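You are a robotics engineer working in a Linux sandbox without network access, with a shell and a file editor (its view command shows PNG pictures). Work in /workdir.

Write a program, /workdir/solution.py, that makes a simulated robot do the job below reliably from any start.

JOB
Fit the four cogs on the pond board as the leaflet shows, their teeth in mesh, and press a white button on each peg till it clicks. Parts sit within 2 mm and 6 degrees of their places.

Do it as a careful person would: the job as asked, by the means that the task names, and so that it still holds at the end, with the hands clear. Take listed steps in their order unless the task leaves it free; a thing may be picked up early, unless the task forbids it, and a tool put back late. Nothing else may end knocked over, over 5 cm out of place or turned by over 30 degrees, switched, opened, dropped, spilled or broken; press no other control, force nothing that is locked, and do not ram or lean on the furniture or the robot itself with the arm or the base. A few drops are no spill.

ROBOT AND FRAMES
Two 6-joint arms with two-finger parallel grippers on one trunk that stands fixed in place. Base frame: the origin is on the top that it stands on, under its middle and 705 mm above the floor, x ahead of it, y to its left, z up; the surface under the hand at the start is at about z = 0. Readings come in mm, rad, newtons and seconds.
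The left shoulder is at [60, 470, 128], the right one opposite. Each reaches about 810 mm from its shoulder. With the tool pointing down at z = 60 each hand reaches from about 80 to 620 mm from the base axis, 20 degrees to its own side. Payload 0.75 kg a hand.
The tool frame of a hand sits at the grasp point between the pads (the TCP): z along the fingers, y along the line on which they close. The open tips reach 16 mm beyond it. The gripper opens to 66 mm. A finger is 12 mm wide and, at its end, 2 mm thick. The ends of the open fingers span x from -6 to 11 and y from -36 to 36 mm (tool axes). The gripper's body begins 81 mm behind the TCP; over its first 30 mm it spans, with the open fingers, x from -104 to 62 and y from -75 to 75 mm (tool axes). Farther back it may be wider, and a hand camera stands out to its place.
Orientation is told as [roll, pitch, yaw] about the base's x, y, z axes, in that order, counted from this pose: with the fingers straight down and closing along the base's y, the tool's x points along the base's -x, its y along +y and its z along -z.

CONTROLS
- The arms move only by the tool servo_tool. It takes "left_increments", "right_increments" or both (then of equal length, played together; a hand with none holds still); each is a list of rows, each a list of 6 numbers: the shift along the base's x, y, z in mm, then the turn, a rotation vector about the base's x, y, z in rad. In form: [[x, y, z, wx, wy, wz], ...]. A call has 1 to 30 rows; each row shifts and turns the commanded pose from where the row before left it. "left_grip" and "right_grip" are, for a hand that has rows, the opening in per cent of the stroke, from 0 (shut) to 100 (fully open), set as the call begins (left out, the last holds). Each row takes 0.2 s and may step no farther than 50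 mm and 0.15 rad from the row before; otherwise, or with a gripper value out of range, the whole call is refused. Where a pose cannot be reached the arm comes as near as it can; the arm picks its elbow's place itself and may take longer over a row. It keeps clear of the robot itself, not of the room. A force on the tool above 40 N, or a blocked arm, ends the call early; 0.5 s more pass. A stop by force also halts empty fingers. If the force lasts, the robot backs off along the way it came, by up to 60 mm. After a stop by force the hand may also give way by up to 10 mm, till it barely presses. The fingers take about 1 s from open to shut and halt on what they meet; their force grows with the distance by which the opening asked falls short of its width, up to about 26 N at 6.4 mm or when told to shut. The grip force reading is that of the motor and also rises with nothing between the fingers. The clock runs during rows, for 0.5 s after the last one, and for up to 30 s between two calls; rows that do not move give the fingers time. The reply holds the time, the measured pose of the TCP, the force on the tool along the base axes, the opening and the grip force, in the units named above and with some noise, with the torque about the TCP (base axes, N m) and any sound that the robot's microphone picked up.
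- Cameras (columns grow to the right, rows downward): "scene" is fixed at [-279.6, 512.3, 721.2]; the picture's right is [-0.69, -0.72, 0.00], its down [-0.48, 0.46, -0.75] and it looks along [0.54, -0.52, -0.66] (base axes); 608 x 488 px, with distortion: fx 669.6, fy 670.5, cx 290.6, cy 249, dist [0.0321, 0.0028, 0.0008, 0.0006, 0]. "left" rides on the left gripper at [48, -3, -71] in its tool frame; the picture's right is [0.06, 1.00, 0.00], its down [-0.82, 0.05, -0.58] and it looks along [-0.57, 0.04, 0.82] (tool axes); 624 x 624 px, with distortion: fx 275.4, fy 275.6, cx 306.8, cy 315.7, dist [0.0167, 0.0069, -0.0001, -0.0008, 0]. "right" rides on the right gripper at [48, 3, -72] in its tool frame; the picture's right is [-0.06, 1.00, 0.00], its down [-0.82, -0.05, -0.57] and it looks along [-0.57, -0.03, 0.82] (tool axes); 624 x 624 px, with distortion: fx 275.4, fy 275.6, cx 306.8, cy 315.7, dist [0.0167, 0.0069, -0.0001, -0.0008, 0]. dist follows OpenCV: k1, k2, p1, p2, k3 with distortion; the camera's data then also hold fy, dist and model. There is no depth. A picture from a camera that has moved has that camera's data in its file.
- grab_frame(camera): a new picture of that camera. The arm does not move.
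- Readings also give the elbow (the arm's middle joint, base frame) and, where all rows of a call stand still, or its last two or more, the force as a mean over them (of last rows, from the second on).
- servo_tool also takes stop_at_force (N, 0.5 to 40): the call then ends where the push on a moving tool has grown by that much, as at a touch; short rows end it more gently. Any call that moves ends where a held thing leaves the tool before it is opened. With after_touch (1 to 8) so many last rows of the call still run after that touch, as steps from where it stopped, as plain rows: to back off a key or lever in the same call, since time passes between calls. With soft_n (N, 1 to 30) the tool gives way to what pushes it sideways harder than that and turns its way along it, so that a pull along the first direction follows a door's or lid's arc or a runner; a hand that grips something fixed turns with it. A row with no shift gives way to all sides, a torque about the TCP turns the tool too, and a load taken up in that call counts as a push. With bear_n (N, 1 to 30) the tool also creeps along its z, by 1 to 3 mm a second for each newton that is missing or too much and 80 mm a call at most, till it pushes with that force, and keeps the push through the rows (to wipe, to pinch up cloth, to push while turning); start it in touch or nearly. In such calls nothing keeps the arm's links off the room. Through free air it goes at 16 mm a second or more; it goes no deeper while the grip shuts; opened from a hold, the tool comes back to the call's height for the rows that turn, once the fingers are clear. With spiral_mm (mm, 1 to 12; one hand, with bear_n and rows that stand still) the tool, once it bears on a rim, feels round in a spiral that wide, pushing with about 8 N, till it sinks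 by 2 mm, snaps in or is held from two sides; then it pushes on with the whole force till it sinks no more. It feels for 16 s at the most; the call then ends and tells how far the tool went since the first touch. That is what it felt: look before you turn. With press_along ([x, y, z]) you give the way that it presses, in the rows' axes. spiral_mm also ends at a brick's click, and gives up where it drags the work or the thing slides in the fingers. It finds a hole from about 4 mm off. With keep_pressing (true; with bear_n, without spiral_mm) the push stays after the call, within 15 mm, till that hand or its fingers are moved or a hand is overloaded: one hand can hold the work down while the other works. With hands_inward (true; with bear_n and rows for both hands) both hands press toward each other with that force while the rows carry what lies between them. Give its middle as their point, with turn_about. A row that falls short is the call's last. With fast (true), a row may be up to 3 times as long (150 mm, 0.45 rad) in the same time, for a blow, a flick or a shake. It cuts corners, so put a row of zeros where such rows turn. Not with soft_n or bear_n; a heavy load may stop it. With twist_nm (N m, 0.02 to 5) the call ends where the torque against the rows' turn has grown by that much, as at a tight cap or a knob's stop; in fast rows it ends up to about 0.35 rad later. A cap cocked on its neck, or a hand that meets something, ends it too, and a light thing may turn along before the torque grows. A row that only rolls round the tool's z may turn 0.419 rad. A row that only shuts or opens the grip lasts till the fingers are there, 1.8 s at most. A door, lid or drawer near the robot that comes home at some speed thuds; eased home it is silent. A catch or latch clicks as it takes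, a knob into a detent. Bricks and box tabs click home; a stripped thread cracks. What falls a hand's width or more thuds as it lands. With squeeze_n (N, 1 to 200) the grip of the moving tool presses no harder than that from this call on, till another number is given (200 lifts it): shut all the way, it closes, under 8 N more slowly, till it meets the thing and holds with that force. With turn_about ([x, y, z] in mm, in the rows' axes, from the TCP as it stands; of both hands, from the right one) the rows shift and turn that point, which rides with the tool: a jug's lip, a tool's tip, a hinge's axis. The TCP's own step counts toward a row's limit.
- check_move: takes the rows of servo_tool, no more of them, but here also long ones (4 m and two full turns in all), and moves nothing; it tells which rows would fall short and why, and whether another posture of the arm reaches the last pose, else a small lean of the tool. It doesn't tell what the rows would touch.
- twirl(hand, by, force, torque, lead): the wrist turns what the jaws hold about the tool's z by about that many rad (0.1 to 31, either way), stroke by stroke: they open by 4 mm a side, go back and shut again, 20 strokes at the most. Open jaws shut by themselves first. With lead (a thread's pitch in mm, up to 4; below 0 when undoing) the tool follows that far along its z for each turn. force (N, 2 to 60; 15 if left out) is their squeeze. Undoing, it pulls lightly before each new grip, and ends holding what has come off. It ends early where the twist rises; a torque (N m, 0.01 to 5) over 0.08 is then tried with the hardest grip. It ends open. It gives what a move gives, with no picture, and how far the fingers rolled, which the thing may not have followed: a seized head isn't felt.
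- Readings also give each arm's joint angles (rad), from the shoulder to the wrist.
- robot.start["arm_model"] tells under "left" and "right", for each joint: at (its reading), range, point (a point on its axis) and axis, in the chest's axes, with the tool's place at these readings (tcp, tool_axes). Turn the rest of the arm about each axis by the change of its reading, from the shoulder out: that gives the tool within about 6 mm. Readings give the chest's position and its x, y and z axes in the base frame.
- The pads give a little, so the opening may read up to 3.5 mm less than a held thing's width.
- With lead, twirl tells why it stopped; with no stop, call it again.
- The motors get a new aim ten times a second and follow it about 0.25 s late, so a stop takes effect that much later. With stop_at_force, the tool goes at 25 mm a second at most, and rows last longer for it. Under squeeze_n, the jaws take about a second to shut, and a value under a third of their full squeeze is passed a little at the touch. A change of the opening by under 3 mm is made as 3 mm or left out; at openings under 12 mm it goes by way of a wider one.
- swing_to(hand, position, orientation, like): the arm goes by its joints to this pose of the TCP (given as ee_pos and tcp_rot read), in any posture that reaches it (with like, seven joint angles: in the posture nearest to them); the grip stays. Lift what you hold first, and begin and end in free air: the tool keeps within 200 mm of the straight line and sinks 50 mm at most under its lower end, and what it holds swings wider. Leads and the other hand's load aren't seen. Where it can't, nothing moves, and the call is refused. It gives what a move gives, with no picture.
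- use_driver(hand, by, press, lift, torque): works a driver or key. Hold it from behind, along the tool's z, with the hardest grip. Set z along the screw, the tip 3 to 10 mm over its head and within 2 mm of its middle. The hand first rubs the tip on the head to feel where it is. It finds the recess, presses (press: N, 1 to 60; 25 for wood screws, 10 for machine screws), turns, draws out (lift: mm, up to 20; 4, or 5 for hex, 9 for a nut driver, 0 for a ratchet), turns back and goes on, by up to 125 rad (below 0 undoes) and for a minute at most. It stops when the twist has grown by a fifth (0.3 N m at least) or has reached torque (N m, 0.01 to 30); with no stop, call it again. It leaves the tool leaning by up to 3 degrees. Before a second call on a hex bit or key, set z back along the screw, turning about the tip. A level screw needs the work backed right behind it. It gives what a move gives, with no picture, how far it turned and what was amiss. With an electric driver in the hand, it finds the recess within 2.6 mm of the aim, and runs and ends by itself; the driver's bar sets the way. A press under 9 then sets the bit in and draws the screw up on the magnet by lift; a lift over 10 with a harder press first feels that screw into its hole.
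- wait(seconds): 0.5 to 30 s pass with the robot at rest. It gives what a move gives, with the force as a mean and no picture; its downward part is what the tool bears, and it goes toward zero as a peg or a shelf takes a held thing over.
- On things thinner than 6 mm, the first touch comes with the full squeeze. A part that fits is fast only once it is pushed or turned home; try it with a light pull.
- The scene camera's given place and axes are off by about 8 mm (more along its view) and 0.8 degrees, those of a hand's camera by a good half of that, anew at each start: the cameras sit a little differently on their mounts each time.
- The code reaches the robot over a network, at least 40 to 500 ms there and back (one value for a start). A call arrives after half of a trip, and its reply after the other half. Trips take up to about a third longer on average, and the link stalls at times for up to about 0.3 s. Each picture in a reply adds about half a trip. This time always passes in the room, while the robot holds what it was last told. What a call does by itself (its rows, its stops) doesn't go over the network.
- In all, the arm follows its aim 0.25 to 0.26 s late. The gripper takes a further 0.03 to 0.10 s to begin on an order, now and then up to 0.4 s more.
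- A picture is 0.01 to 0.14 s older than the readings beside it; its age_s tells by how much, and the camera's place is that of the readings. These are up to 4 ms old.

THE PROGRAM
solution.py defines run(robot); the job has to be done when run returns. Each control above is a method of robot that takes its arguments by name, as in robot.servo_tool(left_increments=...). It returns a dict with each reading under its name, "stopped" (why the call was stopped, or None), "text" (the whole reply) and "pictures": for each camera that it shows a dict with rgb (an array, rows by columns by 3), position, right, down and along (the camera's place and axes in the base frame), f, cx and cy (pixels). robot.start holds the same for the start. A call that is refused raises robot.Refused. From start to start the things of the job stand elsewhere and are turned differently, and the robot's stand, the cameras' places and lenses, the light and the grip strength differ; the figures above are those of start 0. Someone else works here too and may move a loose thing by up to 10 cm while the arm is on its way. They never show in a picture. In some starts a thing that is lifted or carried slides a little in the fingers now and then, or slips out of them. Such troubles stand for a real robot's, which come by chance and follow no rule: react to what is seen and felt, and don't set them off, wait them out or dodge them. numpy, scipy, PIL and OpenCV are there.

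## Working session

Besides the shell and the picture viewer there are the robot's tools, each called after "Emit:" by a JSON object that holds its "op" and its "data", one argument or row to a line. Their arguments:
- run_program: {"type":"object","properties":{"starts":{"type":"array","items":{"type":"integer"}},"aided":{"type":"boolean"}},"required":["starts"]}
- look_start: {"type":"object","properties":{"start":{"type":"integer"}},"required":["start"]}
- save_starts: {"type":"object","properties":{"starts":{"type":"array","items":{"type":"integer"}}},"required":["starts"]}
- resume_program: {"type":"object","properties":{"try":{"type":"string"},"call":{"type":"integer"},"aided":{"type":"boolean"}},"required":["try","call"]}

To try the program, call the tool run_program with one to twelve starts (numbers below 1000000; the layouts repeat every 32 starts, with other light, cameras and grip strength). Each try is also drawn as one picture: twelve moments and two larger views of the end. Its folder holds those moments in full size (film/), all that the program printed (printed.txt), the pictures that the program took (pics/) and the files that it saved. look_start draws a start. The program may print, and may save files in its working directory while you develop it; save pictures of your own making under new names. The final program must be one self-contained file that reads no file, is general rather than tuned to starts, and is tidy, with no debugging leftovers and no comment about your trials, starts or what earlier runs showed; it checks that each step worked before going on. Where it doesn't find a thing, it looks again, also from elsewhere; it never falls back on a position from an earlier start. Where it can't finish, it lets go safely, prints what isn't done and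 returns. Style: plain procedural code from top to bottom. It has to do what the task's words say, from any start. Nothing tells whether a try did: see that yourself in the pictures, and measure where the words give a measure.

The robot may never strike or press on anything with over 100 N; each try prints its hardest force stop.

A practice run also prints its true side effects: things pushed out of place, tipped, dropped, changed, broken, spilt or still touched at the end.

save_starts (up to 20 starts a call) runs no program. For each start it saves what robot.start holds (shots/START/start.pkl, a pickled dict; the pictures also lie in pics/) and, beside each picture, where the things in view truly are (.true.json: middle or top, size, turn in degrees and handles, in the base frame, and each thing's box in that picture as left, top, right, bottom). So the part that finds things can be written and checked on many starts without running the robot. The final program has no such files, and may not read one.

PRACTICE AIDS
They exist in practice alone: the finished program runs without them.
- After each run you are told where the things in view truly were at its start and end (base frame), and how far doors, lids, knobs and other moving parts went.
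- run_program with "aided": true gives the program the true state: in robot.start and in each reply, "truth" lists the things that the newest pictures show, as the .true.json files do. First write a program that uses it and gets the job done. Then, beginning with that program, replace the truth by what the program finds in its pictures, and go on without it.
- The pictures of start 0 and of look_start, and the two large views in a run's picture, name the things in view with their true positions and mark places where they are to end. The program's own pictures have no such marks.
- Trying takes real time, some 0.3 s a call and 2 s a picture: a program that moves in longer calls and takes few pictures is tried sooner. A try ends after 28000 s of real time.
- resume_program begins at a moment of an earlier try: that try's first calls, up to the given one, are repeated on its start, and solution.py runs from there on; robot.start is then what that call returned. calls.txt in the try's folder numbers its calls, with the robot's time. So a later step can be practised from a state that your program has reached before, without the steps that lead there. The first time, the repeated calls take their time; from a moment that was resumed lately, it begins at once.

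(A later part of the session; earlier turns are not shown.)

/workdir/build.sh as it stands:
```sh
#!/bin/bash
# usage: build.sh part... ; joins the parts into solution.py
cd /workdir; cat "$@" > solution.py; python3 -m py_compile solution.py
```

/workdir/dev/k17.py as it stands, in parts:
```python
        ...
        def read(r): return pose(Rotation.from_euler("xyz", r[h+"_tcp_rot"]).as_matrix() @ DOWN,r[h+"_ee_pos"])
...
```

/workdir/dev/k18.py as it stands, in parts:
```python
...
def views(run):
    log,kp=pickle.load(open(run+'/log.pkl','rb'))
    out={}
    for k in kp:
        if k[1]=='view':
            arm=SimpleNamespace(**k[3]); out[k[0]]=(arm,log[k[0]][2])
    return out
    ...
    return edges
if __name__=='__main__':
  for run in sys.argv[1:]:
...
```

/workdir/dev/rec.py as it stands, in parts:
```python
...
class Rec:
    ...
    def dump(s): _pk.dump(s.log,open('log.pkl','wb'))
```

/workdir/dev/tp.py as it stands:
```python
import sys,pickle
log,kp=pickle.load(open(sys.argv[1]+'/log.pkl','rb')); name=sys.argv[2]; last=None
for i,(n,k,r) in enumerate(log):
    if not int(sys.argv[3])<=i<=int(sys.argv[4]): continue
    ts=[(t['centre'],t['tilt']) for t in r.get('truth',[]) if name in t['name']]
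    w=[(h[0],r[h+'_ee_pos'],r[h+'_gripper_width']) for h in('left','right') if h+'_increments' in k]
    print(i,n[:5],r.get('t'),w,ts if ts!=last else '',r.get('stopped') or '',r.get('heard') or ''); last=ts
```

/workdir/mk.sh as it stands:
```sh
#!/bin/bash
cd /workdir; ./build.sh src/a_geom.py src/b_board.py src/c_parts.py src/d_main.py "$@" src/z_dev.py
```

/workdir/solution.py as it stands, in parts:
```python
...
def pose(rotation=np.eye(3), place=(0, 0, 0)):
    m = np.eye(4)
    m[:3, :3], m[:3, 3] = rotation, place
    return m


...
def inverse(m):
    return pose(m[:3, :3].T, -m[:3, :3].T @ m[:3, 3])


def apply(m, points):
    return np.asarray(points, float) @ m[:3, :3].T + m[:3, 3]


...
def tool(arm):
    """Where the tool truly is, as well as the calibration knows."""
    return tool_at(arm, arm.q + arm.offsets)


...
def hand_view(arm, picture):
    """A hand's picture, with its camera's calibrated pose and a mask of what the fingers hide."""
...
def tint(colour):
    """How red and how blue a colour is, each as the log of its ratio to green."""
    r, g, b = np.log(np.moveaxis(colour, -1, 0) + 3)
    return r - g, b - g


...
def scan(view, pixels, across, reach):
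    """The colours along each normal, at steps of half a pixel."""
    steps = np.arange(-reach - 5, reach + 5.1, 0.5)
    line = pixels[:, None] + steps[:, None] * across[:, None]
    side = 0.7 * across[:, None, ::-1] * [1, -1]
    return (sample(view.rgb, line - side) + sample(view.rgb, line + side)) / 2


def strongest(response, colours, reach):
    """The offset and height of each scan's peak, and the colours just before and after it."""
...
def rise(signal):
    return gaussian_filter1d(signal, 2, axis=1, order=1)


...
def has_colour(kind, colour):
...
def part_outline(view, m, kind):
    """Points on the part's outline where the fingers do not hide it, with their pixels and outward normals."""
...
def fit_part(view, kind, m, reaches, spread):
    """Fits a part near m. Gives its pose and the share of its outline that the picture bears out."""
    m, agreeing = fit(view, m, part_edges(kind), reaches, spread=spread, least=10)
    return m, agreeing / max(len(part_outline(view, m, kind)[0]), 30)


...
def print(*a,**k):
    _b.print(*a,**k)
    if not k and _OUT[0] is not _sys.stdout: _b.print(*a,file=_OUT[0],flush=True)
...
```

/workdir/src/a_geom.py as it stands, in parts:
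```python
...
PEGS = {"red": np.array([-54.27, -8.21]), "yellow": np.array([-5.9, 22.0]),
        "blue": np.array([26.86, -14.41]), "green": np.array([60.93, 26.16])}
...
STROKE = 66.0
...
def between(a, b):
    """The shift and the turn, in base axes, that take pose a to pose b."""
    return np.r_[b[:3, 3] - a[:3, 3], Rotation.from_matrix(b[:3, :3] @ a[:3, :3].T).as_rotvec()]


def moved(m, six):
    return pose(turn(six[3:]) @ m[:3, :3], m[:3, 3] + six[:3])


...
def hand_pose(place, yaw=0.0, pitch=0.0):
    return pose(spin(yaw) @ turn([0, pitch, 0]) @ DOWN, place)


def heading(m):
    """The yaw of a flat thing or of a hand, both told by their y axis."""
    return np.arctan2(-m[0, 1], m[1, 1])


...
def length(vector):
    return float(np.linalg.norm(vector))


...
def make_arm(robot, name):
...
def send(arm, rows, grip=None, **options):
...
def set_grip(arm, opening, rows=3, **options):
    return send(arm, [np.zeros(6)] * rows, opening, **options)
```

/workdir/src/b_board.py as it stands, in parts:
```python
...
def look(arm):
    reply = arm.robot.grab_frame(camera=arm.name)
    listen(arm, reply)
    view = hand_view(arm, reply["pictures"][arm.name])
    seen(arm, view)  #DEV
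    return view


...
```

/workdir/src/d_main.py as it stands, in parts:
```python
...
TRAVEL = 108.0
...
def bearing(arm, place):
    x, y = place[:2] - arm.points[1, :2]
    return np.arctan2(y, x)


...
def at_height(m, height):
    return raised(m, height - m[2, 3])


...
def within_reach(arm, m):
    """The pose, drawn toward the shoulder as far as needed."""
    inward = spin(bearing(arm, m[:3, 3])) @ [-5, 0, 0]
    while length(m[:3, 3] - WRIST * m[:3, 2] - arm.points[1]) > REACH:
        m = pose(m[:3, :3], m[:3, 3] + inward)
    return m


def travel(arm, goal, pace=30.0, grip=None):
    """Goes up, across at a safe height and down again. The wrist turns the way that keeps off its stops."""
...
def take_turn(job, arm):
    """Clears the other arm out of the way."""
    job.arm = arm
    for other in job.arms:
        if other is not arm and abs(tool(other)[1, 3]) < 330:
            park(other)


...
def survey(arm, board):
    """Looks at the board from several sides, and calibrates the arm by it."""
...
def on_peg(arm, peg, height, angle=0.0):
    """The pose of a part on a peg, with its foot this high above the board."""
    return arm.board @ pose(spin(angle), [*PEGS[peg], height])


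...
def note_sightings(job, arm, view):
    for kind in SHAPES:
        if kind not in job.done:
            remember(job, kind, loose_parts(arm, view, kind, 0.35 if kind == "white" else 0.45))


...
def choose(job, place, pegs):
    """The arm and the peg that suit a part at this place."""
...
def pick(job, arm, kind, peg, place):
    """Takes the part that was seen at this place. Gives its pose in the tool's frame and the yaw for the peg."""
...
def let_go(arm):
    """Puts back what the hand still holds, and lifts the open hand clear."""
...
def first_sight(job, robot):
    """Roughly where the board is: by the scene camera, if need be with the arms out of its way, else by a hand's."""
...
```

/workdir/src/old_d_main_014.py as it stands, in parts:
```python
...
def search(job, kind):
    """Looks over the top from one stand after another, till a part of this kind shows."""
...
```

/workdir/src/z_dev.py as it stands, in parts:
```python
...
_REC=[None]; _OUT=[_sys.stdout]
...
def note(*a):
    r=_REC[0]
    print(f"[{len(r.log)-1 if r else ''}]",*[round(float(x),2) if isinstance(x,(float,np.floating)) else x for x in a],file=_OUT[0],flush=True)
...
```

View /workdir/view/b.png

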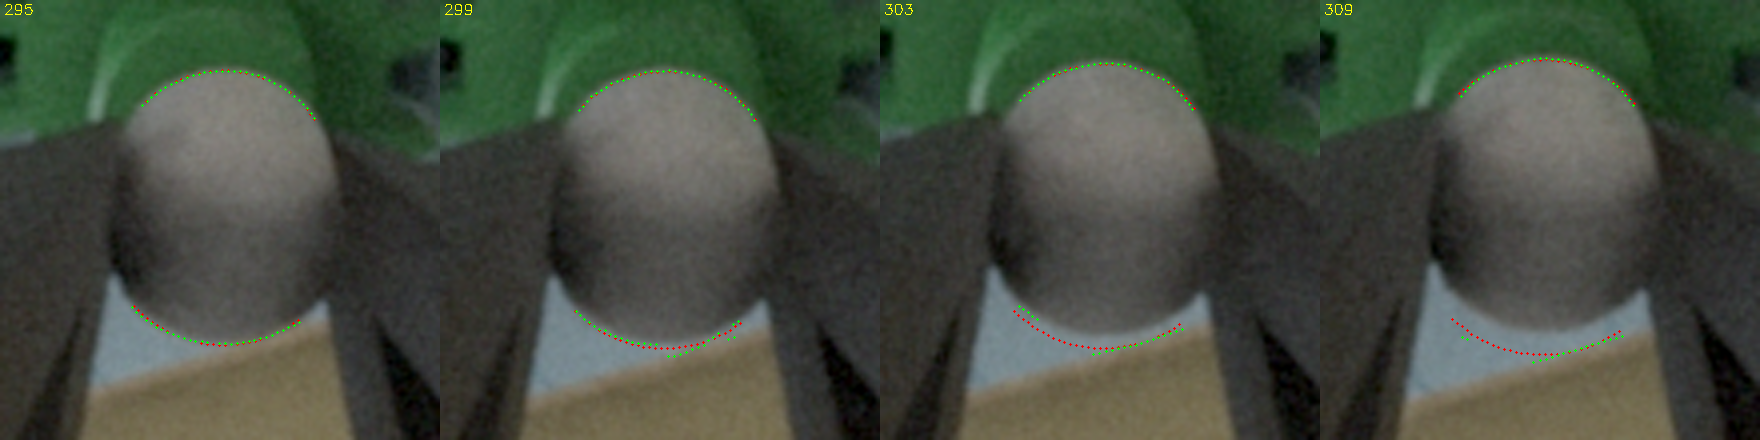

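```bash
cd /workdir; cat > dev/mkheld.py <<'E'
import sys,pickle,re,glob,os; sys.path[:0]=['.','dev']
from k18 import *
out=[]
for run in sorted(sum([glob.glob('runs/%s*'%a) for a in sys.argv[1:]],[])):
    V=views(run); txt=open(run+('/notes.txt' if os.path.exists(run+'/notes.txt') else '/printed.txt')).read()
    for blk in txt.split('===== ')[1:]:
        kind=blk.split()[0]
        g=re.search(r'at grasp \[[^\]]*\] \[([^\]]*)\]',blk)
        if not g: continue
        seq=[]
        for i,sh,p in re.findall(r'\[(\d+)\] held ([\d.]+) \[([^\]]*)\]',blk):
            arm,r=V[int(i)]; p=np.array(p.split(),float); v=hand_view(arm,r['pictures'][arm.name]); w=apply(v.tool,p)
            ts=[t for t in r.get('truth',[]) if t['name']==('peg button' if kind=='white' else kind+' cog')]
            t=min(ts,key=lambda t:np.linalg.norm(np.array(t['centre'])-w-[0,0,9])) if ts else None
            seq.append((int(i),arm,r['pictures'][arm.name],p,float(sh),t))
        if kind=='white': out.append((run[5:],np.array(g.group(1).split(),float),seq))
pickle.dump(out,open('/tmp/held.pkl','wb')); print(len(out),sum(len(s[2]) for s in out))
E
python3 dev/mkheld.py 014 015
cat > dev/k31.py <<'E'
import sys,pickle; sys.path[:0]=['.','dev']
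import solution as S
from solution import *
from multiprocessing import Pool
S.note=lambda *a:None
D=pickle.load(open('/tmp/held.pkl','rb'))
def variant(name):
    def part_edges(kind):
        def edges(view, m, reach):
            points, pixels, across = part_outline(view, m, kind)
            if len(points) == 0: return points, pixels, across
            colours = scan(view, pixels, across, reach)
            smooth=gaussian_filter1d(colours, 1.5, axis=1)
            own = has_colour(kind, smooth)
            if 'pond' in name:
                red,blue=tint(smooth); own&=~((red<-0.08)&(blue-red>0.13))
            step = rise(45 * (colours / 100) ** 2.2)
            border = np.roll(own, 5, 1)
            response = np.linalg.norm(step - 0.7 * step.mean(2, keepdims=True), axis=2)
            if 'inner' in name:
                ls=np.linalg.norm(rise(np.log(colours+8)),axis=2)
                before=np.maximum.accumulate(ls,axis=1); before=np.pad(before,((0,0),(7,0)))[:,:-7]
                border&=before<float(name.split('inner')[1].split()[0])
            offset, height, _, _ = strongest(response * border, colours, reach)
            good = height > 0.4
            return points[good], (pixels + offset[:, None] * across)[good], across[good]
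        return edges
    return part_edges
def one(a):
    name,k=a
    if name!='now': S.part_edges=variant(name)
    else: S.part_edges=ORIG
    run,g,seq=D[k]; held=None; out=[]
    for i,arm,pic,p,sh,t in seq:
        v=hand_view(arm,pic)
        if held is None: held=pose(v.tool[:3,:3].T,g*[1,0,1])
        m,share=fit_part(v,'white',v.tool@held,(6,4,2,2),(9,9,9,.003,.003,.003)); held=inverse(v.tool)@m
        out.append((i,share,m[2,3]+9-t['centre'][2] if t and t['tilt']<6 else np.nan,*held[:3,3]))
    return np.array(out)
ORIG=S.part_edges
if __name__=='__main__':
  for name in sys.argv[1:]:
    with Pool(2) as P: R=P.map(one,[(name,k) for k in range(len(D))])
    e=np.concatenate([r[:,2]-np.nanmedian(r[:5,2]) for r in R]); sh=np.concatenate([r[:,1] for r in R]); e0=np.array([np.nanmedian(r[:5,2]) for r in R])
    print(name,'| bias',e0.mean().round(2),e0.std().round(2),'| >1.5:',(abs(e)>1.5).sum(),'>2.5:',(abs(e)>2.5).sum(),'rms',np.sqrt(np.nanmean(e**2)).round(2),'| share<.8',(sh<.8).sum(),'<.5',(sh<.5).sum(),'median',np.median(sh).round(2))
    print('    ',[(D[k][0][2:].replace('_start','/'),int(r[np.nanargmax(abs(r[:,2]-np.nanmedian(r[:5,2]))),0]),float(np.nanmax(abs(r[:,2]-np.nanmedian(r[:5,2]))).round(1))) for k,r in enumerate(R) if np.nanmax(abs(r[:,2]-np.nanmedian(r[:5,2])))>1.8])
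E
time OMP_NUM_THREADS=1 python3 dev/k31.py now pond inner0.04 inner0.06 "inner0.05 pond"
```

```text
73 1052
now | bias 0.38 0.57 | >1.5: 91 >2.5: 68 rms 1.44 | share<.8 146 <.5 1 median 0.95
     [('4/25', 200, 1.8), ('4/25', 269, 2.0), ('4/8', 198, 1.8), ('5/101', 315, 7.1), ('5/102', 361, 2.2), ('5/103', 336, 2.9), ('5/105', 403, 9.4), ('5/106', 352, 2.8), ('5/107', 402, 4.3), ('5/107', 444, 4.5)]
pond | bias 0.34 0.53 | >1.5: 54 >2.5: 18 rms 0.75 | share<.8 73 <.5 0 median 0.95
     [('4/25', 200, 1.8), ('4/8', 198, 1.9), ('5/101', 337, 2.8), ('5/105', 451, 3.9), ('5/106', 373, 2.9)]
inner0.04 | bias -0.64 2.91 | >1.5: 62 >2.5: 11 rms 0.88 | share<.8 239 <.5 4 median 0.91
     [('4/13', 245, 4.9), ('4/2', 440, 2.6), ('4/25', 402, 2.6), ('4/30', 240, 2.3), ('4/30', 390, 2.3), ('4/8', 317, 3.4), ('4/8', 355, 16.0), ('5/101', 181, 1.9), ('5/101', 337, 2.5), ('5/103', 207, 3.2), ('5/105', 492, 2.6)]
inner0.06 | bias 0.22 0.6 | >1.5: 44 >2.5: 5 rms 1.0 | share<.8 101 <.5 0 median 0.95
     [('4/25', 394, 2.3), ('4/8', 384, 15.6), ('5/101', 337, 2.6), ('5/105', 492, 2.6)]
inner0.05 pond | bias -0.12 1.87 | >1.5: 46 >2.5: 7 rms 0.81 | share<.8 130 <.5 0 median 0.94
     [('4/25', 381, 2.0), ('4/8', 355, 15.2), ('5/101', 337, 2.6), ('5/103', 207, 1.8), ('5/105', 492, 2.6)]
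real	0m36.442s
user	1m6.017s
sys	0m1.903s
```

```bash
cd /workdir; python3 - <<'E'
s=open('dev/k31.py').read()
s=s.replace("""        m,share=fit_part(v,'white',v.tool@held,(6,4,2,2),(9,9,9,.003,.003,.003)); held=inverse(v.tool)@m
""","""        sp=(9,9,9,.003,.003,.003); tries=[(held,(6,4,2,2))]
        if 'multi' in name: tries+=[(held,(2,2,2))]
        if 'ref' in name and out: tries+=[(ref,(2,2,2))]
        if 'slide' in name: tries+=[(held@pose(place=[0,0,d]),(3,2,2)) for d in (-3,3)]
        m,share=max((fit_part(v,'white',v.tool@h,rs,sp) for h,rs in tries),key=lambda r:r[1]); held=inverse(v.tool)@m
        if len(out)<3: ref=held
""")
s=s.replace("if name!='now'","if 'now' not in name")
open('dev/k31.py','w').write(s)
E
time OMP_NUM_THREADS=1 python3 dev/k31.py "now multi" "now multi ref" "pond multi ref" "pond multi slide" "pond multi ref inner0.07"
```

```text
now multi | bias 0.34 0.53 | >1.5: 44 >2.5: 2 rms 0.65 | share<.8 53 <.5 0 median 0.96
     [('4/8', 198, 1.8), ('5/101', 337, 2.7), ('5/105', 492, 2.6)]
now multi ref | bias 0.34 0.53 | >1.5: 44 >2.5: 2 rms 0.65 | share<.8 43 <.5 0 median 0.96
     [('4/8', 198, 1.8), ('5/101', 337, 2.9), ('5/105', 492, 2.6)]
pond multi ref | bias 0.34 0.53 | >1.5: 44 >2.5: 2 rms 0.65 | share<.8 44 <.5 0 median 0.96
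     [('4/8', 198, 1.9), ('5/101', 337, 2.8), ('5/105', 492, 2.6)]
pond multi slide | bias 0.34 0.53 | >1.5: 41 >2.5: 3 rms 0.74 | share<.8 29 <.5 0 median 0.97
     [('4/25', 200, 1.8), ('4/8', 198, 2.4), ('4/8', 370, 12.0), ('5/101', 337, 2.8), ('5/105', 492, 2.6)]
pond multi ref inner0.07 | bias 0.31 0.52 | >1.5: 39 >2.5: 2 rms 0.62 | share<.8 73 <.5 1 median 0.96
     [('5/101', 337, 2.7), ('5/103', 211, 2.0), ('5/105', 492, 2.6)]
real	1m5.421s
user	1m59.830s
sys	0m1.967s
```

```bash
cd /workdir; python3 dev/tp.py runs/015_start103 'red cog' 54 72 | cut -c1-170; grep -h "held" runs/015*/notes.txt | sed 's/  */ /g' | awk -F'[][]' '{split($6,a," "); if (a[3]>3 || a[3]<-4) print}' | cut -c1-120; for r in runs/015*; do grep -l RETRY $r/notes.txt; grep -B2 RETRY $r/notes.txt | cut -c1-100| sed 's/  */ /g'; done
```

```text
54 servo 96.6 [('l', [313.9, 320.2, 64.9], 65.9)] [([315.0, 322.0, 20.0], 0)]  
55 grab_ None []   
56 servo 98.6 [('l', [315.5, 320.2, 57.4], 38.0)]   
57 servo 100.5 [('l', [314.4, 319.8, 34.3], 38.0)]   
58 servo 102.5 [('l', [314.7, 319.7, 33.8], 20.8)]   
59 servo 104.6 [('l', [315.5, 319.0, 59.3], 20.8)] [([316.0, 322.0, 46.0], 0)]  
60 grab_ None []   
61 servo 107.2 [('l', [317.6, 317.9, 106.7], 0.0)] [([317.0, 321.0, 20.0], 0)] stopped in row 4 (left hand): the held thing left the tool; the commanded pose is now the m
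62 servo 108.6 [('l', [317.5, 318.0, 106.6], 0.0)]   
63 servo 110.1 [('l', [317.4, 318.0, 106.5], 0.0)]   
64 servo 112.1 [('l', [317.5, 317.9, 106.4], 34.0)]   
65 servo 114.0 [('l', [318.0, 318.3, 140.1], 34.0)]   
66 servo 115.8 [('l', [318.0, 318.1, 140.5], 65.9)]   
67 servo 117.1 [('l', [318.4, 318.7, 149.3], 65.9)]   
68 grab_ None []   
69 servo 120.8 [('l', [322.5, 315.6, 107.5], 65.9)]   
70 servo 122.0 [('l', [324.7, 315.5, 109.9], 65.9)]   
71 grab_ None []   
72 servo 125.9 [('l', [315.4, 317.9, 107.6], 65.9)]   
[58] held 0.74 [ 3.53 0.22 34.18] [ 0.07 0.02 7.69 -0.27 0.95 -0.12]
[178] held 0.61 [ 2.31 -0.02 31.02] [-0.18 -0.02 4.28 -0.16 0.49 1.43]
[391] held 0.91 [ 2.66 -0.25 17.21] [-1.42 0.03 3.74 0.03 0. 0. ]
[462] held 0.95 [ 3.17 -0.22 16.46] [-1.66 0.13 4.17 0.03 -0. -0. ]
[466] held 0.98 [ 3.12 -0.2 16.6 ] [-1.31 0.22 3.27 0.04 0. 0. ]
[363] held 0.96 [ 1.1 -0.15 17.66] [-1.64 0.57 3.36 0.04 0. -0. ]
[460] held 0.9 [ 3.67 0.04 15.79] [-1.37 -0.11 3.65 0.01 -0. 0. ]
[55] held 0.68 [ 0.92 0.22 33.95] [-1.02 0.22 5.57 0.65 -1.07 0.91]
[140] held 0.86 [ 5.83 0.04 31.59] [ 1.31 -0.08 5.18 0.6 1.68 2.35]
[92] held 0.52 [ 2.93 -0.42 34.19] [-0. -0.16 7.47 2.07 -2.01 5.26]
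[152] held 0.71 [ 3.25 0.15 31.64] [ 0.27 0.07 5.36 -0.6 0.3 -0.75]
runs/015_start101/notes.txt
[341] held 0.7 [ 5.88 0.04 14.92] [ 0.01 0. -0.04 0.08 -0.01 0.01]
[341] gap [-0.3 0.12 -1.16] -1.16 behind 2.2 T z56 t6
[342] RETRY
runs/015_start102/notes.txt
[377] held 0.67 [ 4.01 0.15 17.33] [ 0.33 0.21 -0.88 0.06 0.01 -0.01]
[377] gap [-0.69 0.49 1.23] 1.23 behind 2.22 T z61 t0
[377] RETRY
runs/015_start105/notes.txt
[405] held 0.7 [ 5.32 -0.14 10.69] [-0.89 -0.01 2.23 -0. -0. 0. ]
[405] gap [-1.85 0.03 1.72] 1.72 behind 0 T z56 t1
[406] RETRY
--
[455] held 0.66 [ 4.38 -0.33 13.4 ] [ 0.09 0.01 -0.22 -0.04 -0. 0. ]
[455] gap [-0.13 -0.06 1.63] 1.63 behind 2.3 T z59 t5
[455] RETRY
runs/015_start107/notes.txt
[329] held 0.97 [ 2.36 0.08 18.93] [ 0.03 0.03 0.01 0.03 -0. 0. ]
[329] gap [ 0.75 -1.18 0.27] 0.27 behind 2.6 T z61 t1
[329] RETRY
runs/015_start110/notes.txt
[135] lag -1.0 [ 1.12 -0.54 8.5 ] [ 0.96 -0.19 -0.56] [-5.4, -13.9, 6.1]
[136] lag -1.0 [-1.22 1.05 8.51] [ 0.92 -0.8 0.06] [-4.2, -11.9, 3.5]
[136] RETRY
runs/015_start111/notes.txt
[381] held 0.9 [ 1.92 -0.01 17.5 ] [ 0.37 0.04 -0.93 0. 0. -0. ]
[381] gap [-0.65 -0.21 -0.96] -0.96 behind 2.19 T z60 t0
[381] RETRY
```

```bash
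cd /workdir; for r in runs/01[0-5]*; do f=$r/notes.txt; [ -f $f ] || f=$r/printed.txt; sed 's/  */ /g' $f | awk -F'[][]' -v r=$r '/=====/{split($3,k," "); kind=k[2]} /\] held/{split($6,a," "); split($3,s," "); split($4,p," "); if ((a[3]>2.5 && (kind!="white" || p[3]>19.5)) || (a[1]^2+a[2]^2>6 && kind!="white")) print r, $2, kind, s[2], $4, "|", $6}'; done; awk -F'[][]' '($2>=158 && $2<=168)' runs/015_start105/notes.txt | cut -c1-120| sed 's/  */ /g'
```

```text
runs/011_start1 46  0 -0.39 -0.1 0.29 |  2.38 0.24 19.5 
runs/011_start1 60  1  0.86 -1.1 0.15 |  2.3 0.29 15.68
runs/011_start1 76  1  0.95 -0.23 1.77 |  3.92 0.21 18.19
runs/011_start1 91  1 0.71 1.59 0.71 |  1.88 0.27 17.34
runs/011_start1 108  1 -1.38 0.63 0.5  |  3.1 0.26 17.8 
runs/011_start1 123  1.6 -0.8 -1.27 0.57 |  4.1 0.2 17.68
runs/011_start1 139  1.6  1.61 -0.32 1.41 |  3.07 0.29 17.54
runs/011_start1 154  1.6 -0.38 1.55 0.55 |  2.54 0.23 17.74
runs/011_start1 171  1.6 -1.49 0.61 0.32 |  3.63 0.27 17.48
runs/011_start1 185  2.2 -0.26 -2.41 0.85 |  3.8 0.22 17.22
runs/011_start1 215  2.2  0.82 -0.48 -0.22 |  1.71 0.26 18.63
runs/011_start1 229  2.2 0.56 1.23 2.29 |  3.09 0.23 17.52
runs/011_start1 245  2.2 -3.24 -0.52 0.96 |  2.55 0.28 16.89
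runs/011_start2 44  0 -0.61 -0.47 1.3  |  2.99 -0.05 18.47
runs/011_start2 59  1 -0.07 -0.88 0.99 |  3.88 -0.04 16.55
runs/011_start2 73  1  2.89 -0.22 3.14 |  3.07 -0.08 18.31
runs/011_start2 99  1 -0.54 0.36 1.28 |  2.24 -0.05 19.13
runs/011_start2 116  1 0.75 1.33 1.85 |  3.35 -0.01 17.59
runs/011_start2 134  1.6 -1.37 -0.59 -0.43 |  1.66 -0.02 16.62
runs/011_start2 151  1.6 2.16 0.23 1.67 |  2.7 -0.08 17.01
runs/011_start24 40  0 -0.19 0.37 1.03 |  2.17 0.17 19.7 
runs/011_start24 53  1 0.04 1.42 0.65 |  3.97 0.2 17.29
runs/011_start24 69  1  0.07 -0.7 -0.11 |  2.83 0.24 17.92
runs/011_start24 83  1 -0.08 -1.09 -0.22 |  4.19 0.2 18.96
runs/011_start24 107  1  0.79 -0.01 0.47 |  2.3 0.22 19.18
runs/011_start24 121  1.6 0.15 1.17 1.07 |  2.81 0.2 18.34
runs/011_start24 134  1.6 -2.12 0.37 1.47 |  2.4 0.29 17.2 
runs/011_start5 45  0 -0.28 0.03 1.46 |  1.63 0.41 18.31
runs/011_start5 58  1  0.63 1.19 -0.51 |  3.79 0.37 18.3 
runs/011_start5 73  1 0.8 1.35 0.63 |  2.56 0.4 17.26
runs/011_start5 85  1 -0.99 0.3 1.17 |  3.97 0.35 17.58
runs/011_start5 101  1  0.14 -0.46 1.94 |  1.95 0.41 17.18
runs/011_start5 117  1.6  1.69 -0.37 1.29 |  1.98 0.42 18.58
runs/011_start5 132  1.6 -0.33 1.67 1.56 |  2.13 0.4 17.15
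runs/011_start5 149  1.6 -1.8 0.14 0.13 |  2.93 0.41 17.51
runs/011_start5 162  1.6 -0.47 -1.68 0.57 |  2.72 0.4 17.61
runs/013_start24 68 right 0.36  3.07 -0.58 2.66 |  3.56 -0.58 -7.78 0. 0.01 -0. 
runs/013_start24 70 right 0.73 -2.74 -0.05 8.69 | -5.81 0.53 6.03 0. 0.01 0. 
runs/014_start16 84 yellow 0.92  8.85 0.29 30.69 |  1.47 0.29 2.8 -0.69 1.61 0.56
runs/014_start25 126 blue 0.86  2.53 0.1 28.23 |  0.17 0.12 2.53 -0.11 0.04 0.83
runs/014_start30 190 white 0.88  2.37 -0.2 20.48 |  0.51 -0.08 2.78 0.02 0.01 0. 
runs/015_start100 58 red 0.74  3.53 0.22 34.18 |  0.07 0.02 7.69 -0.27 0.95 -0.12
runs/015_start103 178 green 0.61  2.31 -0.02 31.02 | -0.18 -0.02 4.28 -0.16 0.49 1.43
runs/015_start110 55 red 0.68  0.92 0.22 33.95 | -1.02 0.22 5.57 0.65 -1.07 0.91
runs/015_start110 140 blue 0.86  5.83 0.04 31.59 |  1.31 -0.08 5.18 0.6 1.68 2.35
runs/015_start110 320 white 0.97  2.67 0.4 22.35 | -0.31 0.03 2.85 0.06 -0.01 -0. 
runs/015_start117 92 yellow 0.52  2.93 -0.42 34.19 | -0. -0.16 7.47 2.07 -2.01 5.26
runs/015_start117 152 green 0.71  3.25 0.15 31.64 |  0.27 0.07 5.36 -0.6 0.3 -0.75
[160] lag 26.0 [-0.43 1.27 0.23] [0.05 0.01 0.3 ] [3.4, -5.9, 3.4]
[161] lag 14.5 [-0.38 0.25 2.33] [-0.34 -0.11 0.07] [4.1, -4.4, 3.2]
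[162] lag -1.0 [-0.23 0.13 6.91] [-0.5 -0.29 0.04] [1.8, -2.1, 4.0]
[163] lag -1.0 [-0.15 -0.06 8.2 ] [-0.3 -0.4 0.07] [-8.4, 13.2, 0.5]
[164] lag -1.0 [-1.51 -0.22 8.5 ] [-0.3 -0.16 0.1 ] [-9.1, 13.3, -0.1]
[165] lag -1.0 [ 1.33 -0.02 6.03] [-0.36 -0.14 0.17] [10.2, -17.0, 0.7]
[166] lag -1.0 [-0.21 -1.38 7.96] [-0.5 -0.67 -0.01] [-8.0, 11.3, -1.5]
[167] lag -1.0 [0.17 1.33 2.76] [-0.2 0.06 0.46] [6.3, -10.1, 10.9]
[168] board 218 [ 0.28 0.05 0.16 0. 0.06 -0.03]
[168] cog gap [ 0.04 -0.17 0.36]
```

```bash
cd /workdir; cat > src/x_exp7.py <<'E'


def run(robot):
    import random
    job = SimpleNamespace(arms=[make_arm(robot, "left"), make_arm(robot, "right")], sightings=[], done=[], angles={})
    board = first_sight(job, robot)
    for arm in job.arms[::-1]:
        take_turn(job, arm)
        for view in survey(arm, board):
            note_sightings(job, arm, view)
        board = arm.board
        travel(arm, hand_pose([280, 0.55 * arm.points[1, 1], 180]))
        note_sightings(job, arm, look(arm))
    job.angles = {k: 0.0 for k in PEGS}
    todo = [s for s in job.sightings if s.score > 0.6]
    for s in todo:
        kind = s.kind
        try:
            peg = kind if kind != "white" else random.choice(list(PEGS))
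            arm, peg = choose(job, s.place, [peg])
            take_turn(job, arm)
            note('=====', kind, arm.name, peg, 0, s.place)
            held, yaw = pick(job, arm, kind, peg, s.place)
            top = at_height(tool(arm), TRAVEL)
            goal = pose(top[:3, :3], [*on_peg(arm, peg, 0)[:2, 3], TRAVEL])
            f = random.choice([0, random.random(), random.random(), random.uniform(0.6, 1)])
            g = moved(top, between(top, goal) * f)
            travel(arm, within_reach(arm, g))
            send(arm, [np.r_[between(top, goal)[:3] / length(between(top, goal)[:3]) * 15 * (0 < f < 0.8), 0, 0, 0]] * 3, 40)
            arm.taken_at = None
            set_grip(arm, STROKE, 8)
            travel(arm, within_reach(arm, hand_pose([*tool(arm)[:2, 3], 160], heading(tool(arm)))))
            look(arm)
            T = [t for t in _REC[0].log[-1][2].get('truth', []) if t['name'] == ('peg button' if kind == 'white' else kind + ' cog')]
            if not T:
                note('DROP', kind, round(f, 2), 'unseen'); continue
            t = min(T, key=lambda t: length(np.array(t['centre'][:2]) - g[:2, 3]))
            note('DROP', kind, round(f, 2), 'from', g[:3, 3].round(), 'to', t['centre'], 'tilt', t['tilt'], 'foot', t['foot_top_z'][0])
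            p = np.array(t['centre'])
            for h in (TRAVEL, p[2] + 55):
                travel(arm, within_reach(arm, hand_pose([p[0] + 10, p[1], max(h, 75)], bearing(arm, p) / 2)))
                look(arm)
        except Trouble as e:
            note('TROUBLE', e)
            let_go(job.arm)
E
./mk.sh src/x_exp7.py
```

```text
(no output)
```

Emit:
{"op": "run_program", "data": {
  "starts": [200,201,202,203,204,205],
  "aided": true
}}

```text
start 200: the program ran to its end; ended at 302 s after 245 calls; force stops 0; side effects: none; picture: runs/016_start200/film.png
truly, at the start (base frame, mm): cog board middle [352.0, 36.0, 26.0], turned 84.0 degrees; red cog middle [325.0, 370.0, 20.0], turned 75.0 degrees; yellow cog middle [251.0, -143.0, 18.0], turned 20.0 degrees; blue cog middle [339.0, -187.0, 18.0], turned 64.0 degrees; green cog middle [323.0, 255.0, 18.0], turned 37.0 degrees; peg button middle [238.0, 368.0, 15.0], turned -95.0 degrees; peg button middle [237.0, 308.0, 15.0], turned -95.0 degrees; peg button middle [237.0, 248.0, 15.0], turned -95.0 degrees; peg button middle [257.0, -217.0, 15.0], turned -90.0 degrees; wooden play tray middle [285.0, 334.0, 7.0], turned -95.0 degrees; teal fish ball middle [478.0, 384.0, 52.0], turned -90.0 degrees; wooden play tray middle [293.0, -175.0, 7.0], turned -90.0 degrees; leaflet middle [594.0, 10.0, 133.0], turned -86.0 degrees; green and orange spiky ball middle [579.0, 369.0, 59.0], turned 11.0 degrees; clear scalloped dish middle [531.0, 408.0, 15.0], turned -90.0 degrees; pink and blue spiky ball middle [536.0, 469.0, 59.0], turned 13.0 degrees
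truly, at the end (base frame, mm): cog board middle [352.0, 36.0, 26.0], turned 84.0 degrees; red cog middle [332.0, 377.0, 20.0], turned 73.0 degrees; yellow cog middle [293.0, -31.0, 34.0], turned 51.0 degrees; blue cog middle [406.0, 25.0, 34.0], turned -171.0 degrees; green cog middle [323.0, 252.0, 18.0], turned 34.0 degrees; peg button middle [375.0, 107.0, 27.0], turned -96.0 degrees; peg button middle [339.0, 116.0, 27.0], turned -95.0 degrees; peg button middle [353.0, 95.0, 27.0], turned 67.0 degrees; peg button middle [257.0, -217.0, 15.0], turned -92.0 degrees; blue stacking ring middle [285.0, -370.0, 9.0], turned -90.0 degrees; red cube block middle [330.0, -440.0, 16.0], turned -90.0 degrees; blue cylinder block middle [308.0, -493.0, 19.0], turned -73.0 degrees; green stacking ring middle [365.0, -315.0, 9.0], turned -90.0 degrees; leaflet middle [594.0, 10.0, 133.0], turned -86.0 degrees; yellow triangle block middle [335.0, -543.0, 19.0], turned -56.0 degrees; wooden play tray middle [285.0, 334.0, 7.0], turned -95.0 degrees
truly, parts that move: left birch drawer slides from 0 (shut) to 304 (open) mm: 0 at the start, 0 to 0 on the way, 0 at the end; shape sorter lid turns from 0 (shut) to 115 (open) degrees: -0 at the start, -0 to -0 on the way, -0 at the end

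start 201: the program ran to its end; ended at 296 s after 231 calls; force stops 0; side effects: none; picture: runs/016_start201/film.png
truly, at the start (base frame, mm): cog board middle [338.0, 41.0, 26.0], turned -82.0 degrees; red cog middle [317.0, 401.0, 20.0], turned 86.0 degrees; yellow cog middle [251.0, -143.0, 18.0], turned 20.0 degrees; blue cog middle [339.0, -187.0, 18.0], turned 64.0 degrees; green cog middle [339.0, 287.0, 18.0], turned 48.0 degrees; peg button middle [233.0, 381.0, 15.0], turned -84.0 degrees; peg button middle [243.0, 322.0, 15.0], turned -84.0 degrees; peg button middle [256.0, 263.0, 15.0], turned -84.0 degrees; peg button middle [257.0, -217.0, 15.0], turned -90.0 degrees; teal fish ball middle [478.0, 384.0, 52.0], turned -90.0 degrees; wooden play tray middle [293.0, -175.0, 7.0], turned -90.0 degrees; leaflet middle [578.0, -8.0, 133.0], turned -100.0 degrees; wooden play tray middle [286.0, 357.0, 7.0], turned -84.0 degrees; green and orange spiky ball middle [579.0, 369.0, 59.0], turned 11.0 degrees; clear scalloped dish middle [531.0, 408.0, 15.0], turned -90.0 degrees; pink and blue spiky ball middle [536.0, 469.0, 59.0], turned 13.0 degrees
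truly, at the end (base frame, mm): cog board middle [338.0, 41.0, 26.0], turned -82.0 degrees; red cog middle [320.0, 401.0, 20.0], turned 85.0 degrees; yellow cog middle [253.0, -135.0, 18.0], turned 17.0 degrees; blue cog middle [329.0, -59.0, 30.0], turned 63.0 degrees; green cog middle [355.0, 105.0, 31.0], turned 48.0 degrees; peg button middle [221.0, 234.0, 15.0], turned 110.0 degrees; peg button middle [305.0, 84.0, 27.0], turned -82.0 degrees; peg button middle [245.0, 234.0, 15.0], turned 27.0 degrees; peg button middle [262.0, -203.0, 15.0], turned -91.0 degrees; blue stacking ring middle [285.0, -370.0, 9.0], turned -90.0 degrees; red cube block middle [330.0, -440.0, 16.0], turned -90.0 degrees; green stacking ring middle [365.0, -315.0, 9.0], turned -90.0 degrees; blue cylinder block middle [308.0, -493.0, 19.0], turned -73.0 degrees; yellow triangle block middle [335.0, -543.0, 19.0], turned -56.0 degrees; wooden play tray middle [293.0, -175.0, 7.0], turned -90.0 degrees; leaflet middle [578.0, -8.0, 133.0], turned -100.0 degrees
truly, parts that move: left birch drawer slides from 0 (shut) to 304 (open) mm: 0 at the start, 0 to 0 on the way, 0 at the end; shape sorter lid turns from 0 (shut) to 115 (open) degrees: -0 at the start, -0 to -0 on the way, -0 at the end; top grey drawer slides from 0 (shut) to 296 (open) mm: 0 at the start, 0 to 0 on the way, 0 at the end

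start 202: the program ran to its end; ended at 326 s after 236 calls; force stops 0; side effects: none; picture: runs/016_start202/film.png
truly, at the start (base frame, mm): cog board middle [294.0, 48.0, 26.0], turned -90.0 degrees; red cog middle [311.0, 373.0, 20.0], turned 78.0 degrees; yellow cog middle [246.0, -131.0, 18.0], turned 19.0 degrees; blue cog middle [332.0, -177.0, 18.0], turned 63.0 degrees; green cog middle [315.0, 258.0, 18.0], turned 40.0 degrees; peg button middle [224.0, 367.0, 15.0], turned -92.0 degrees; peg button middle [226.0, 306.0, 15.0], turned -92.0 degrees; peg button middle [230.0, 246.0, 15.0], turned -92.0 degrees; peg button middle [250.0, -205.0, 15.0], turned -91.0 degrees; wooden play tray middle [287.0, -164.0, 7.0], turned -91.0 degrees; leaflet middle [575.0, 8.0, 133.0], turned -92.0 degrees; wooden play tray middle [273.0, 335.0, 7.0], turned -92.0 degrees; teal fish ball middle [478.0, 384.0, 52.0], turned -90.0 degrees; green stacking ring middle [365.0, -315.0, 9.0], turned -90.0 degrees; yellow stacking ring middle [500.0, -325.0, 61.0], turned -90.0 degrees; green and orange spiky ball middle [579.0, 369.0, 59.0], turned 11.0 degrees
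truly, at the end (base frame, mm): cog board middle [294.0, 48.0, 26.0], turned -90.0 degrees; red cog middle [308.0, 333.0, 20.0], turned 78.0 degrees; yellow cog middle [258.0, -121.0, 18.0], turned -70.0 degrees; blue cog middle [285.0, -19.0, 31.0], turned 69.0 degrees; green cog middle [329.0, 125.0, 34.0], turned -51.0 degrees; peg button middle [260.0, 185.0, 10.0], turned 93.0 degrees; peg button middle [258.0, 127.0, 27.0], turned -93.0 degrees; peg button middle [305.0, 28.0, 27.0], turned -95.0 degrees; peg button middle [249.0, -203.0, 15.0], turned -93.0 degrees; wooden play tray middle [273.0, 335.0, 7.0], turned -92.0 degrees; blue stacking ring middle [285.0, -370.0, 9.0], turned -90.0 degrees; red cube block middle [330.0, -440.0, 16.0], turned -90.0 degrees; blue cylinder block middle [308.0, -493.0, 19.0], turned -73.0 degrees; green stacking ring middle [365.0, -315.0, 9.0], turned -90.0 degrees; yellow triangle block middle [335.0, -543.0, 19.0], turned -56.0 degrees; shape sorter lid middle [463.0, -515.0, 89.0], turned to -0.0 degrees (shut 0.0, open 115.0)
truly, parts that move: shape sorter lid turns from 0 (shut) to 115 (open) degrees: -0 at the start, -0 to -0 on the way, -0 at the end; top grey drawer slides from 0 (shut) to 296 (open) mm: 0 at the start, 0 to 0 on the way, 0 at the end

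start 203: the program ran to its end; ended at 368 s after 235 calls; force stops 0; side effects: none; picture: runs/016_start203/film.png
truly, at the start (base frame, mm): cog board middle [316.0, 38.0, 26.0], turned -86.0 degrees; red cog middle [336.0, 384.0, 20.0], turned 80.0 degrees; yellow cog middle [251.0, -143.0, 18.0], turned 20.0 degrees; blue cog middle [339.0, -187.0, 18.0], turned 64.0 degrees; green cog middle [345.0, 269.0, 18.0], turned 42.0 degrees; peg button middle [250.0, 374.0, 15.0], turned -90.0 degrees; peg button middle [254.0, 314.0, 15.0], turned -90.0 degrees; peg button middle [260.0, 254.0, 15.0], turned -90.0 degrees; peg button middle [257.0, -217.0, 15.0], turned -90.0 degrees; wooden play tray middle [293.0, -175.0, 7.0], turned -90.0 degrees; green stacking ring middle [365.0, -315.0, 9.0], turned -90.0 degrees; leaflet middle [566.0, 12.0, 133.0], turned -81.0 degrees; red stacking ring middle [500.0, -325.0, 25.0], turned -90.0 degrees; wooden play tray middle [300.0, 344.0, 7.0], turned -90.0 degrees; blue stacking ring middle [285.0, -370.0, 9.0], turned -90.0 degrees; ring stacker middle [500.0, -325.0, 72.0], turned -90.0 degrees
truly, at the end (base frame, mm): cog board middle [316.0, 38.0, 26.0], turned -86.0 degrees; red cog middle [306.0, 162.0, 26.0], turned 105.0 degrees; yellow cog middle [251.0, -141.0, 18.0], turned 19.0 degrees; blue cog middle [307.0, -18.0, 46.0], turned 62.0 degrees; green cog middle [432.0, 51.0, 12.0], turned -133.0 degrees; peg button middle [253.0, 375.0, 15.0], turned -93.0 degrees; peg button middle [197.0, 37.0, 9.0], turned 76.0 degrees; peg button middle [198.0, 131.0, 9.0], turned 172.0 degrees; wooden play tray middle [300.0, 344.0, 7.0], turned -90.0 degrees; blue stacking ring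 middle [285.0, -370.0, 9.0], turned -90.0 degrees; red cube block middle [330.0, -440.0, 16.0], turned -90.0 degrees; blue cylinder block middle [308.0, -493.0, 19.0], turned -73.0 degrees; green stacking ring middle [365.0, -315.0, 9.0], turned -90.0 degrees; teal fish ball middle [478.0, 384.0, 52.0], turned -90.0 degrees; yellow triangle block middle [335.0, -543.0, 19.0], turned -56.0 degrees; shape sorter lid middle [463.0, -515.0, 89.0], turned to -0.0 degrees (shut 0.0, open 115.0)
truly, parts that move: shape sorter lid turns from 0 (shut) to 115 (open) degrees: -0 at the start, -0 to -0 on the way, -0 at the end; top grey drawer slides from 0 (shut) to 296 (open) mm: 0 at the start, 0 to 0 on the way, 0 at the end

start 204: the program ran to its end; ended at 367 s after 237 calls; force stops 0; side effects: none; picture: runs/016_start204/film.png
truly, at the start (base frame, mm): cog board middle [328.0, 48.0, 26.0], turned -88.0 degrees; red cog middle [302.0, 395.0, 20.0], turned 79.0 degrees; yellow cog middle [251.0, -143.0, 18.0], turned 20.0 degrees; blue cog middle [339.0, -187.0, 18.0], turned 64.0 degrees; green cog middle [310.0, 280.0, 18.0], turned 41.0 degrees; peg button middle [216.0, 386.0, 15.0], turned -91.0 degrees; peg button middle [220.0, 326.0, 15.0], turned -91.0 degrees; peg button middle [225.0, 266.0, 15.0], turned -91.0 degrees; peg button middle [257.0, -217.0, 15.0], turned -90.0 degrees; wooden play tray middle [293.0, -175.0, 7.0], turned -90.0 degrees; leaflet middle [553.0, -12.0, 133.0], turned -82.0 degrees; green stacking ring middle [365.0, -315.0, 9.0], turned -90.0 degrees; yellow stacking ring middle [500.0, -325.0, 61.0], turned -90.0 degrees; orange stacking ring middle [500.0, -325.0, 43.0], turned -90.0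 degrees; wooden play tray middle [266.0, 356.0, 7.0], turned -91.0 degrees; red stacking ring middle [500.0, -325.0, 25.0], turned -90.0 degrees
truly, at the end (base frame, mm): cog board middle [328.0, 48.0, 26.0], turned -88.0 degrees; red cog middle [315.0, 176.0, 25.0], turned 64.0 degrees; yellow cog middle [329.0, -7.0, 34.0], turned 105.0 degrees; blue cog middle [335.0, -152.0, 18.0], turned 66.0 degrees; green cog middle [341.0, 86.0, 34.0], turned 49.0 degrees; peg button middle [291.0, 93.0, 27.0], turned -89.0 degrees; peg button middle [258.0, 243.0, 15.0], turned -90.0 degrees; peg button middle [243.0, 298.0, 15.0], turned -90.0 degrees; peg button middle [258.0, -244.0, 16.0], turned 84.0 degrees; blue stacking ring middle [285.0, -370.0, 9.0], turned -90.0 degrees; red cube block middle [330.0, -440.0, 16.0], turned -90.0 degrees; blue cylinder block middle [308.0, -493.0, 19.0], turned -73.0 degrees; green stacking ring middle [365.0, -315.0, 9.0], turned -90.0 degrees; yellow triangle block middle [335.0, -543.0, 19.0], turned -56.0 degrees; shape sorter lid middle [463.0, -515.0, 89.0], turned to -0.0 degrees (shut 0.0, open 115.0); leaflet middle [553.0, -12.0, 133.0], turned -82.0 degrees
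truly, parts that move: left birch drawer slides from 0 (shut) to 304 (open) mm: 0 at the start, 0 to 0 on the way, 0 at the end; shape sorter lid turns from 0 (shut) to 115 (open) degrees: -0 at the start, -0 to -0 on the way, -0 at the end; top grey drawer slides from 0 (shut) to 296 (open) mm: 0 at the start, 0 to 0 on the way, 0 at the end

start 205: the program ran to its end; ended at 369 s after 237 calls; force stops 0; side effects: none; picture: runs/016_start205/film.png
truly, at the start (base frame, mm): cog board middle [339.0, 46.0, 26.0], turned -83.0 degrees; red cog middle [326.0, 361.0, 20.0], turned 82.0 degrees; yellow cog middle [251.0, -143.0, 18.0], turned 20.0 degrees; blue cog middle [339.0, -187.0, 18.0], turned 64.0 degrees; green cog middle [338.0, 246.0, 18.0], turned 44.0 degrees; peg button middle [240.0, 348.0, 15.0], turned -88.0 degrees; peg button middle [246.0, 288.0, 15.0], turned -88.0 degrees; peg button middle [254.0, 229.0, 15.0], turned -88.0 degrees; peg button middle [257.0, -217.0, 15.0], turned -90.0 degrees; wooden play tray middle [293.0, -175.0, 7.0], turned -90.0 degrees; wooden play tray middle [291.0, 320.0, 7.0], turned -88.0 degrees; leaflet middle [542.0, 40.0, 133.0], turned -89.0 degrees; teal fish ball middle [478.0, 384.0, 52.0], turned -90.0 degrees; green stacking ring middle [365.0, -315.0, 9.0], turned -90.0 degrees; yellow stacking ring middle [500.0, -325.0, 61.0], turned -90.0 degrees; orange stacking ring middle [500.0, -325.0, 43.0], turned -90.0 degrees
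truly, at the end (base frame, mm): cog board middle [240.0, 56.0, 26.0], turned -92.0 degrees; red cog middle [327.0, 361.0, 20.0], turned 83.0 degrees; yellow cog middle [252.0, -71.0, 28.0], turned 25.0 degrees; blue cog middle [340.0, -185.0, 18.0], turned 66.0 degrees; green cog middle [343.0, 252.0, 18.0], turned 47.0 degrees; peg button middle [212.0, 152.0, 27.0], turned -153.0 degrees; peg button middle [248.0, 281.0, 15.0], turned -87.0 degrees; peg button middle [257.0, 204.0, 15.0], turned -88.0 degrees; peg button middle [257.0, -223.0, 15.0], turned -93.0 degrees; blue stacking ring middle [285.0, -370.0, 9.0], turned -90.0 degrees; wooden play tray middle [291.0, 320.0, 7.0], turned -88.0 degrees; red cube block middle [330.0, -440.0, 16.0], turned -90.0 degrees; blue cylinder block middle [308.0, -493.0, 19.0], turned -73.0 degrees; green stacking ring middle [365.0, -315.0, 9.0], turned -90.0 degrees; yellow triangle block middle [335.0, -543.0, 19.0], turned -56.0 degrees; shape sorter lid middle [463.0, -515.0, 89.0], turned to -0.0 degrees (shut 0.0, open 115.0)
truly, parts that move: shape sorter lid turns from 0 (shut) to 115 (open) degrees: -0 at the start, -0 to -0 on the way, -0 at the end; top grey drawer slides from 0 (shut) to 296 (open) mm: 0 at the start, 0 to 0 on the way, 0 at the end
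```

```bash
cd /workdir; grep -h "DROP\|TROUBLE" runs/016*/notes.txt | sed 's/  */ /g' | sort -k3,3 -s
```

```text
[116] DROP blue 0.65 from [329. -11. 108.] to [406.0, 25.0, 34.0] tilt 133 foot -1.0
[132] DROP blue 0.64 from [338. -68. 108.] to [329.0, -59.0, 30.0] tilt 0 foot 18.0
[133] DROP blue 0.83 from [288. -15. 108.] to [285.0, -19.0, 31.0] tilt 1 foot 18.0
[109] DROP blue 0.9 from [297. -6. 108.] to [306.0, -14.0, 47.0] tilt 42 foot 10.0
[60] DROP blue 0.17 from [ 333. -153. 108.] to [335.0, -152.0, 18.0] tilt 0 foot 6.0
[90] DROP blue 0 from [ 337. -184. 108.] to [340.0, -185.0, 18.0] tilt 0 foot 6.0
[167] DROP green 0 from [321. 247. 108.] to [323.0, 252.0, 18.0] tilt 0 foot 6.0
[80] DROP green 0.6 from [357. 102. 108.] to [355.0, 105.0, 31.0] tilt 1 foot 18.0
[84] DROP green 0.71 from [333. 71. 108.] to [329.0, 125.0, 34.0] tilt 139 foot -1.0
[161] DROP green 0.93 from [331. -11. 108.] to [432.0, 51.0, 12.0] tilt 0 foot 0.0
[134] DROP green 0.73 from [341. 74. 108.] to [337.0, 92.0, 34.0] tilt 139 foot 0.0
[139] DROP green 0 from [348. 243. 108.] to [343.0, 252.0, 18.0] tilt 0 foot 6.0
[59] DROP red 0 from [324. 362. 108.] to [332.0, 377.0, 20.0] tilt 0 foot 6.0
[56] DROP red 0 from [318. 399. 108.] to [320.0, 401.0, 20.0] tilt 0 foot 6.0
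[58] DROP red 0.14 from [315. 344. 108.] to [308.0, 333.0, 20.0] tilt 0 foot 6.0
[58] DROP red 0.87 from [297. 121. 108.] to [306.0, 162.0, 26.0] tilt 19 foot -3.0
[159] DROP red 0.88 from [311. 144. 108.] to [315.0, 176.0, 25.0] tilt 17 foot -4.0
[163] DROP red 0 from [333. 361. 108.] to [327.0, 361.0, 20.0] tilt 0 foot 6.0
[141] DROP white 0 from [ 257. -212. 108.] to [257.0, -217.0, 15.0] tilt 0 foot 6.0
[192] DROP white 0.93 from [351. 65. 108.] to [344.0, 90.0, 28.0] tilt 125 foot 12.0
[217] DROP white 0.78 from [332. 108. 108.] to [339.0, 116.0, 27.0] tilt 0 foot 18.0
[240] DROP white 0.97 from [356. 63. 108.] to [353.0, 95.0, 27.0] tilt 90 foot 16.0
[154] DROP white 0.05 from [ 267. -213. 108.] to [262.0, -203.0, 15.0] tilt 0 foot 6.0
[179] DROP white 0 from [258. 261. 108.] to [257.0, 262.0, 15.0] tilt 0 foot 6.0
[202] DROP white 0.35 from [266. 276. 108.] to [245.0, 234.0, 15.0] tilt 162 foot 3.0
[226] DROP white 0.76 from [306. 84. 108.] to [305.0, 84.0, 27.0] tilt 0 foot 18.0
[156] DROP white 0 from [ 249. -208. 108.] to [249.0, -203.0, 15.0] tilt 0 foot 6.0
[182] DROP white 0.86 from [321. 31. 108.] to [305.0, 28.0, 27.0] tilt 0 foot 18.0
[207] DROP white 0.62 from [272. 135. 108.] to [258.0, 127.0, 27.0] tilt 0 foot 18.0
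[231] DROP white 0.46 from [279. 198. 108.] to [260.0, 185.0, 10.0] tilt 125 foot -4.0
[134] DROP white 0.9 from [289. 64. 108.] to [198.0, 131.0, 9.0] tilt 90 foot -2.0
[185] DROP white 0.42 from [269. 143. 108.] to [231.0, 144.0, 9.0] tilt 90 foot -4.0
[209] DROP white 0.69 from [279. 150. 108.] to [198.0, 131.0, 9.0] tilt 90 foot -2.0
[230] DROP white 0 from [249. 365. 108.] to [253.0, 375.0, 15.0] tilt 0 foot 6.0
[108] DROP white 0 from [ 254. -216. 108.] to [258.0, -244.0, 16.0] tilt 125 foot 3.0
[185] DROP white 0.14 from [240. 240. 108.] to [243.0, 298.0, 15.0] tilt 0 foot 6.0
[209] DROP white 0.3 from [255. 249. 108.] to [258.0, 243.0, 15.0] tilt 0 foot 6.0
[232] DROP white 0.8 from [292. 99. 108.] to [291.0, 93.0, 27.0] tilt 0 foot 18.0
[112] DROP white 0 from [ 256. -216. 108.] to [257.0, -223.0, 15.0] tilt 0 foot 6.0
[187] DROP white 0.05 from [264. 217. 108.] to [257.0, 204.0, 15.0] tilt 0 foot 6.0
[209] DROP white 0 from [254. 287. 108.] to [248.0, 281.0, 15.0] tilt 0 foot 6.0
[232] DROP white 0.98 from [237. 113. 108.] to [212.0, 152.0, 27.0] tilt 90 foot 16.0
[83] DROP yellow 0.92 from [319. 22. 108.] to [293.0, -31.0, 34.0] tilt 128 foot 3.0
[106] DROP yellow 0 from [ 256. -149. 108.] to [253.0, -135.0, 18.0] tilt 0 foot 6.0
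[109] DROP yellow 0 from [ 245. -132. 108.] to [258.0, -121.0, 18.0] tilt 0 foot 6.0
[85] DROP yellow 0 from [ 243. -139. 108.] to [251.0, -141.0, 18.0] tilt 0 foot 6.0
[86] DROP yellow 0.75 from [319. 7. 108.] to [329.0, -7.0, 34.0] tilt 128 foot 1.0
[67] DROP yellow 0.36 from [251. -67. 108.] to [252.0, -71.0, 28.0] tilt 5 foot 13.0
```

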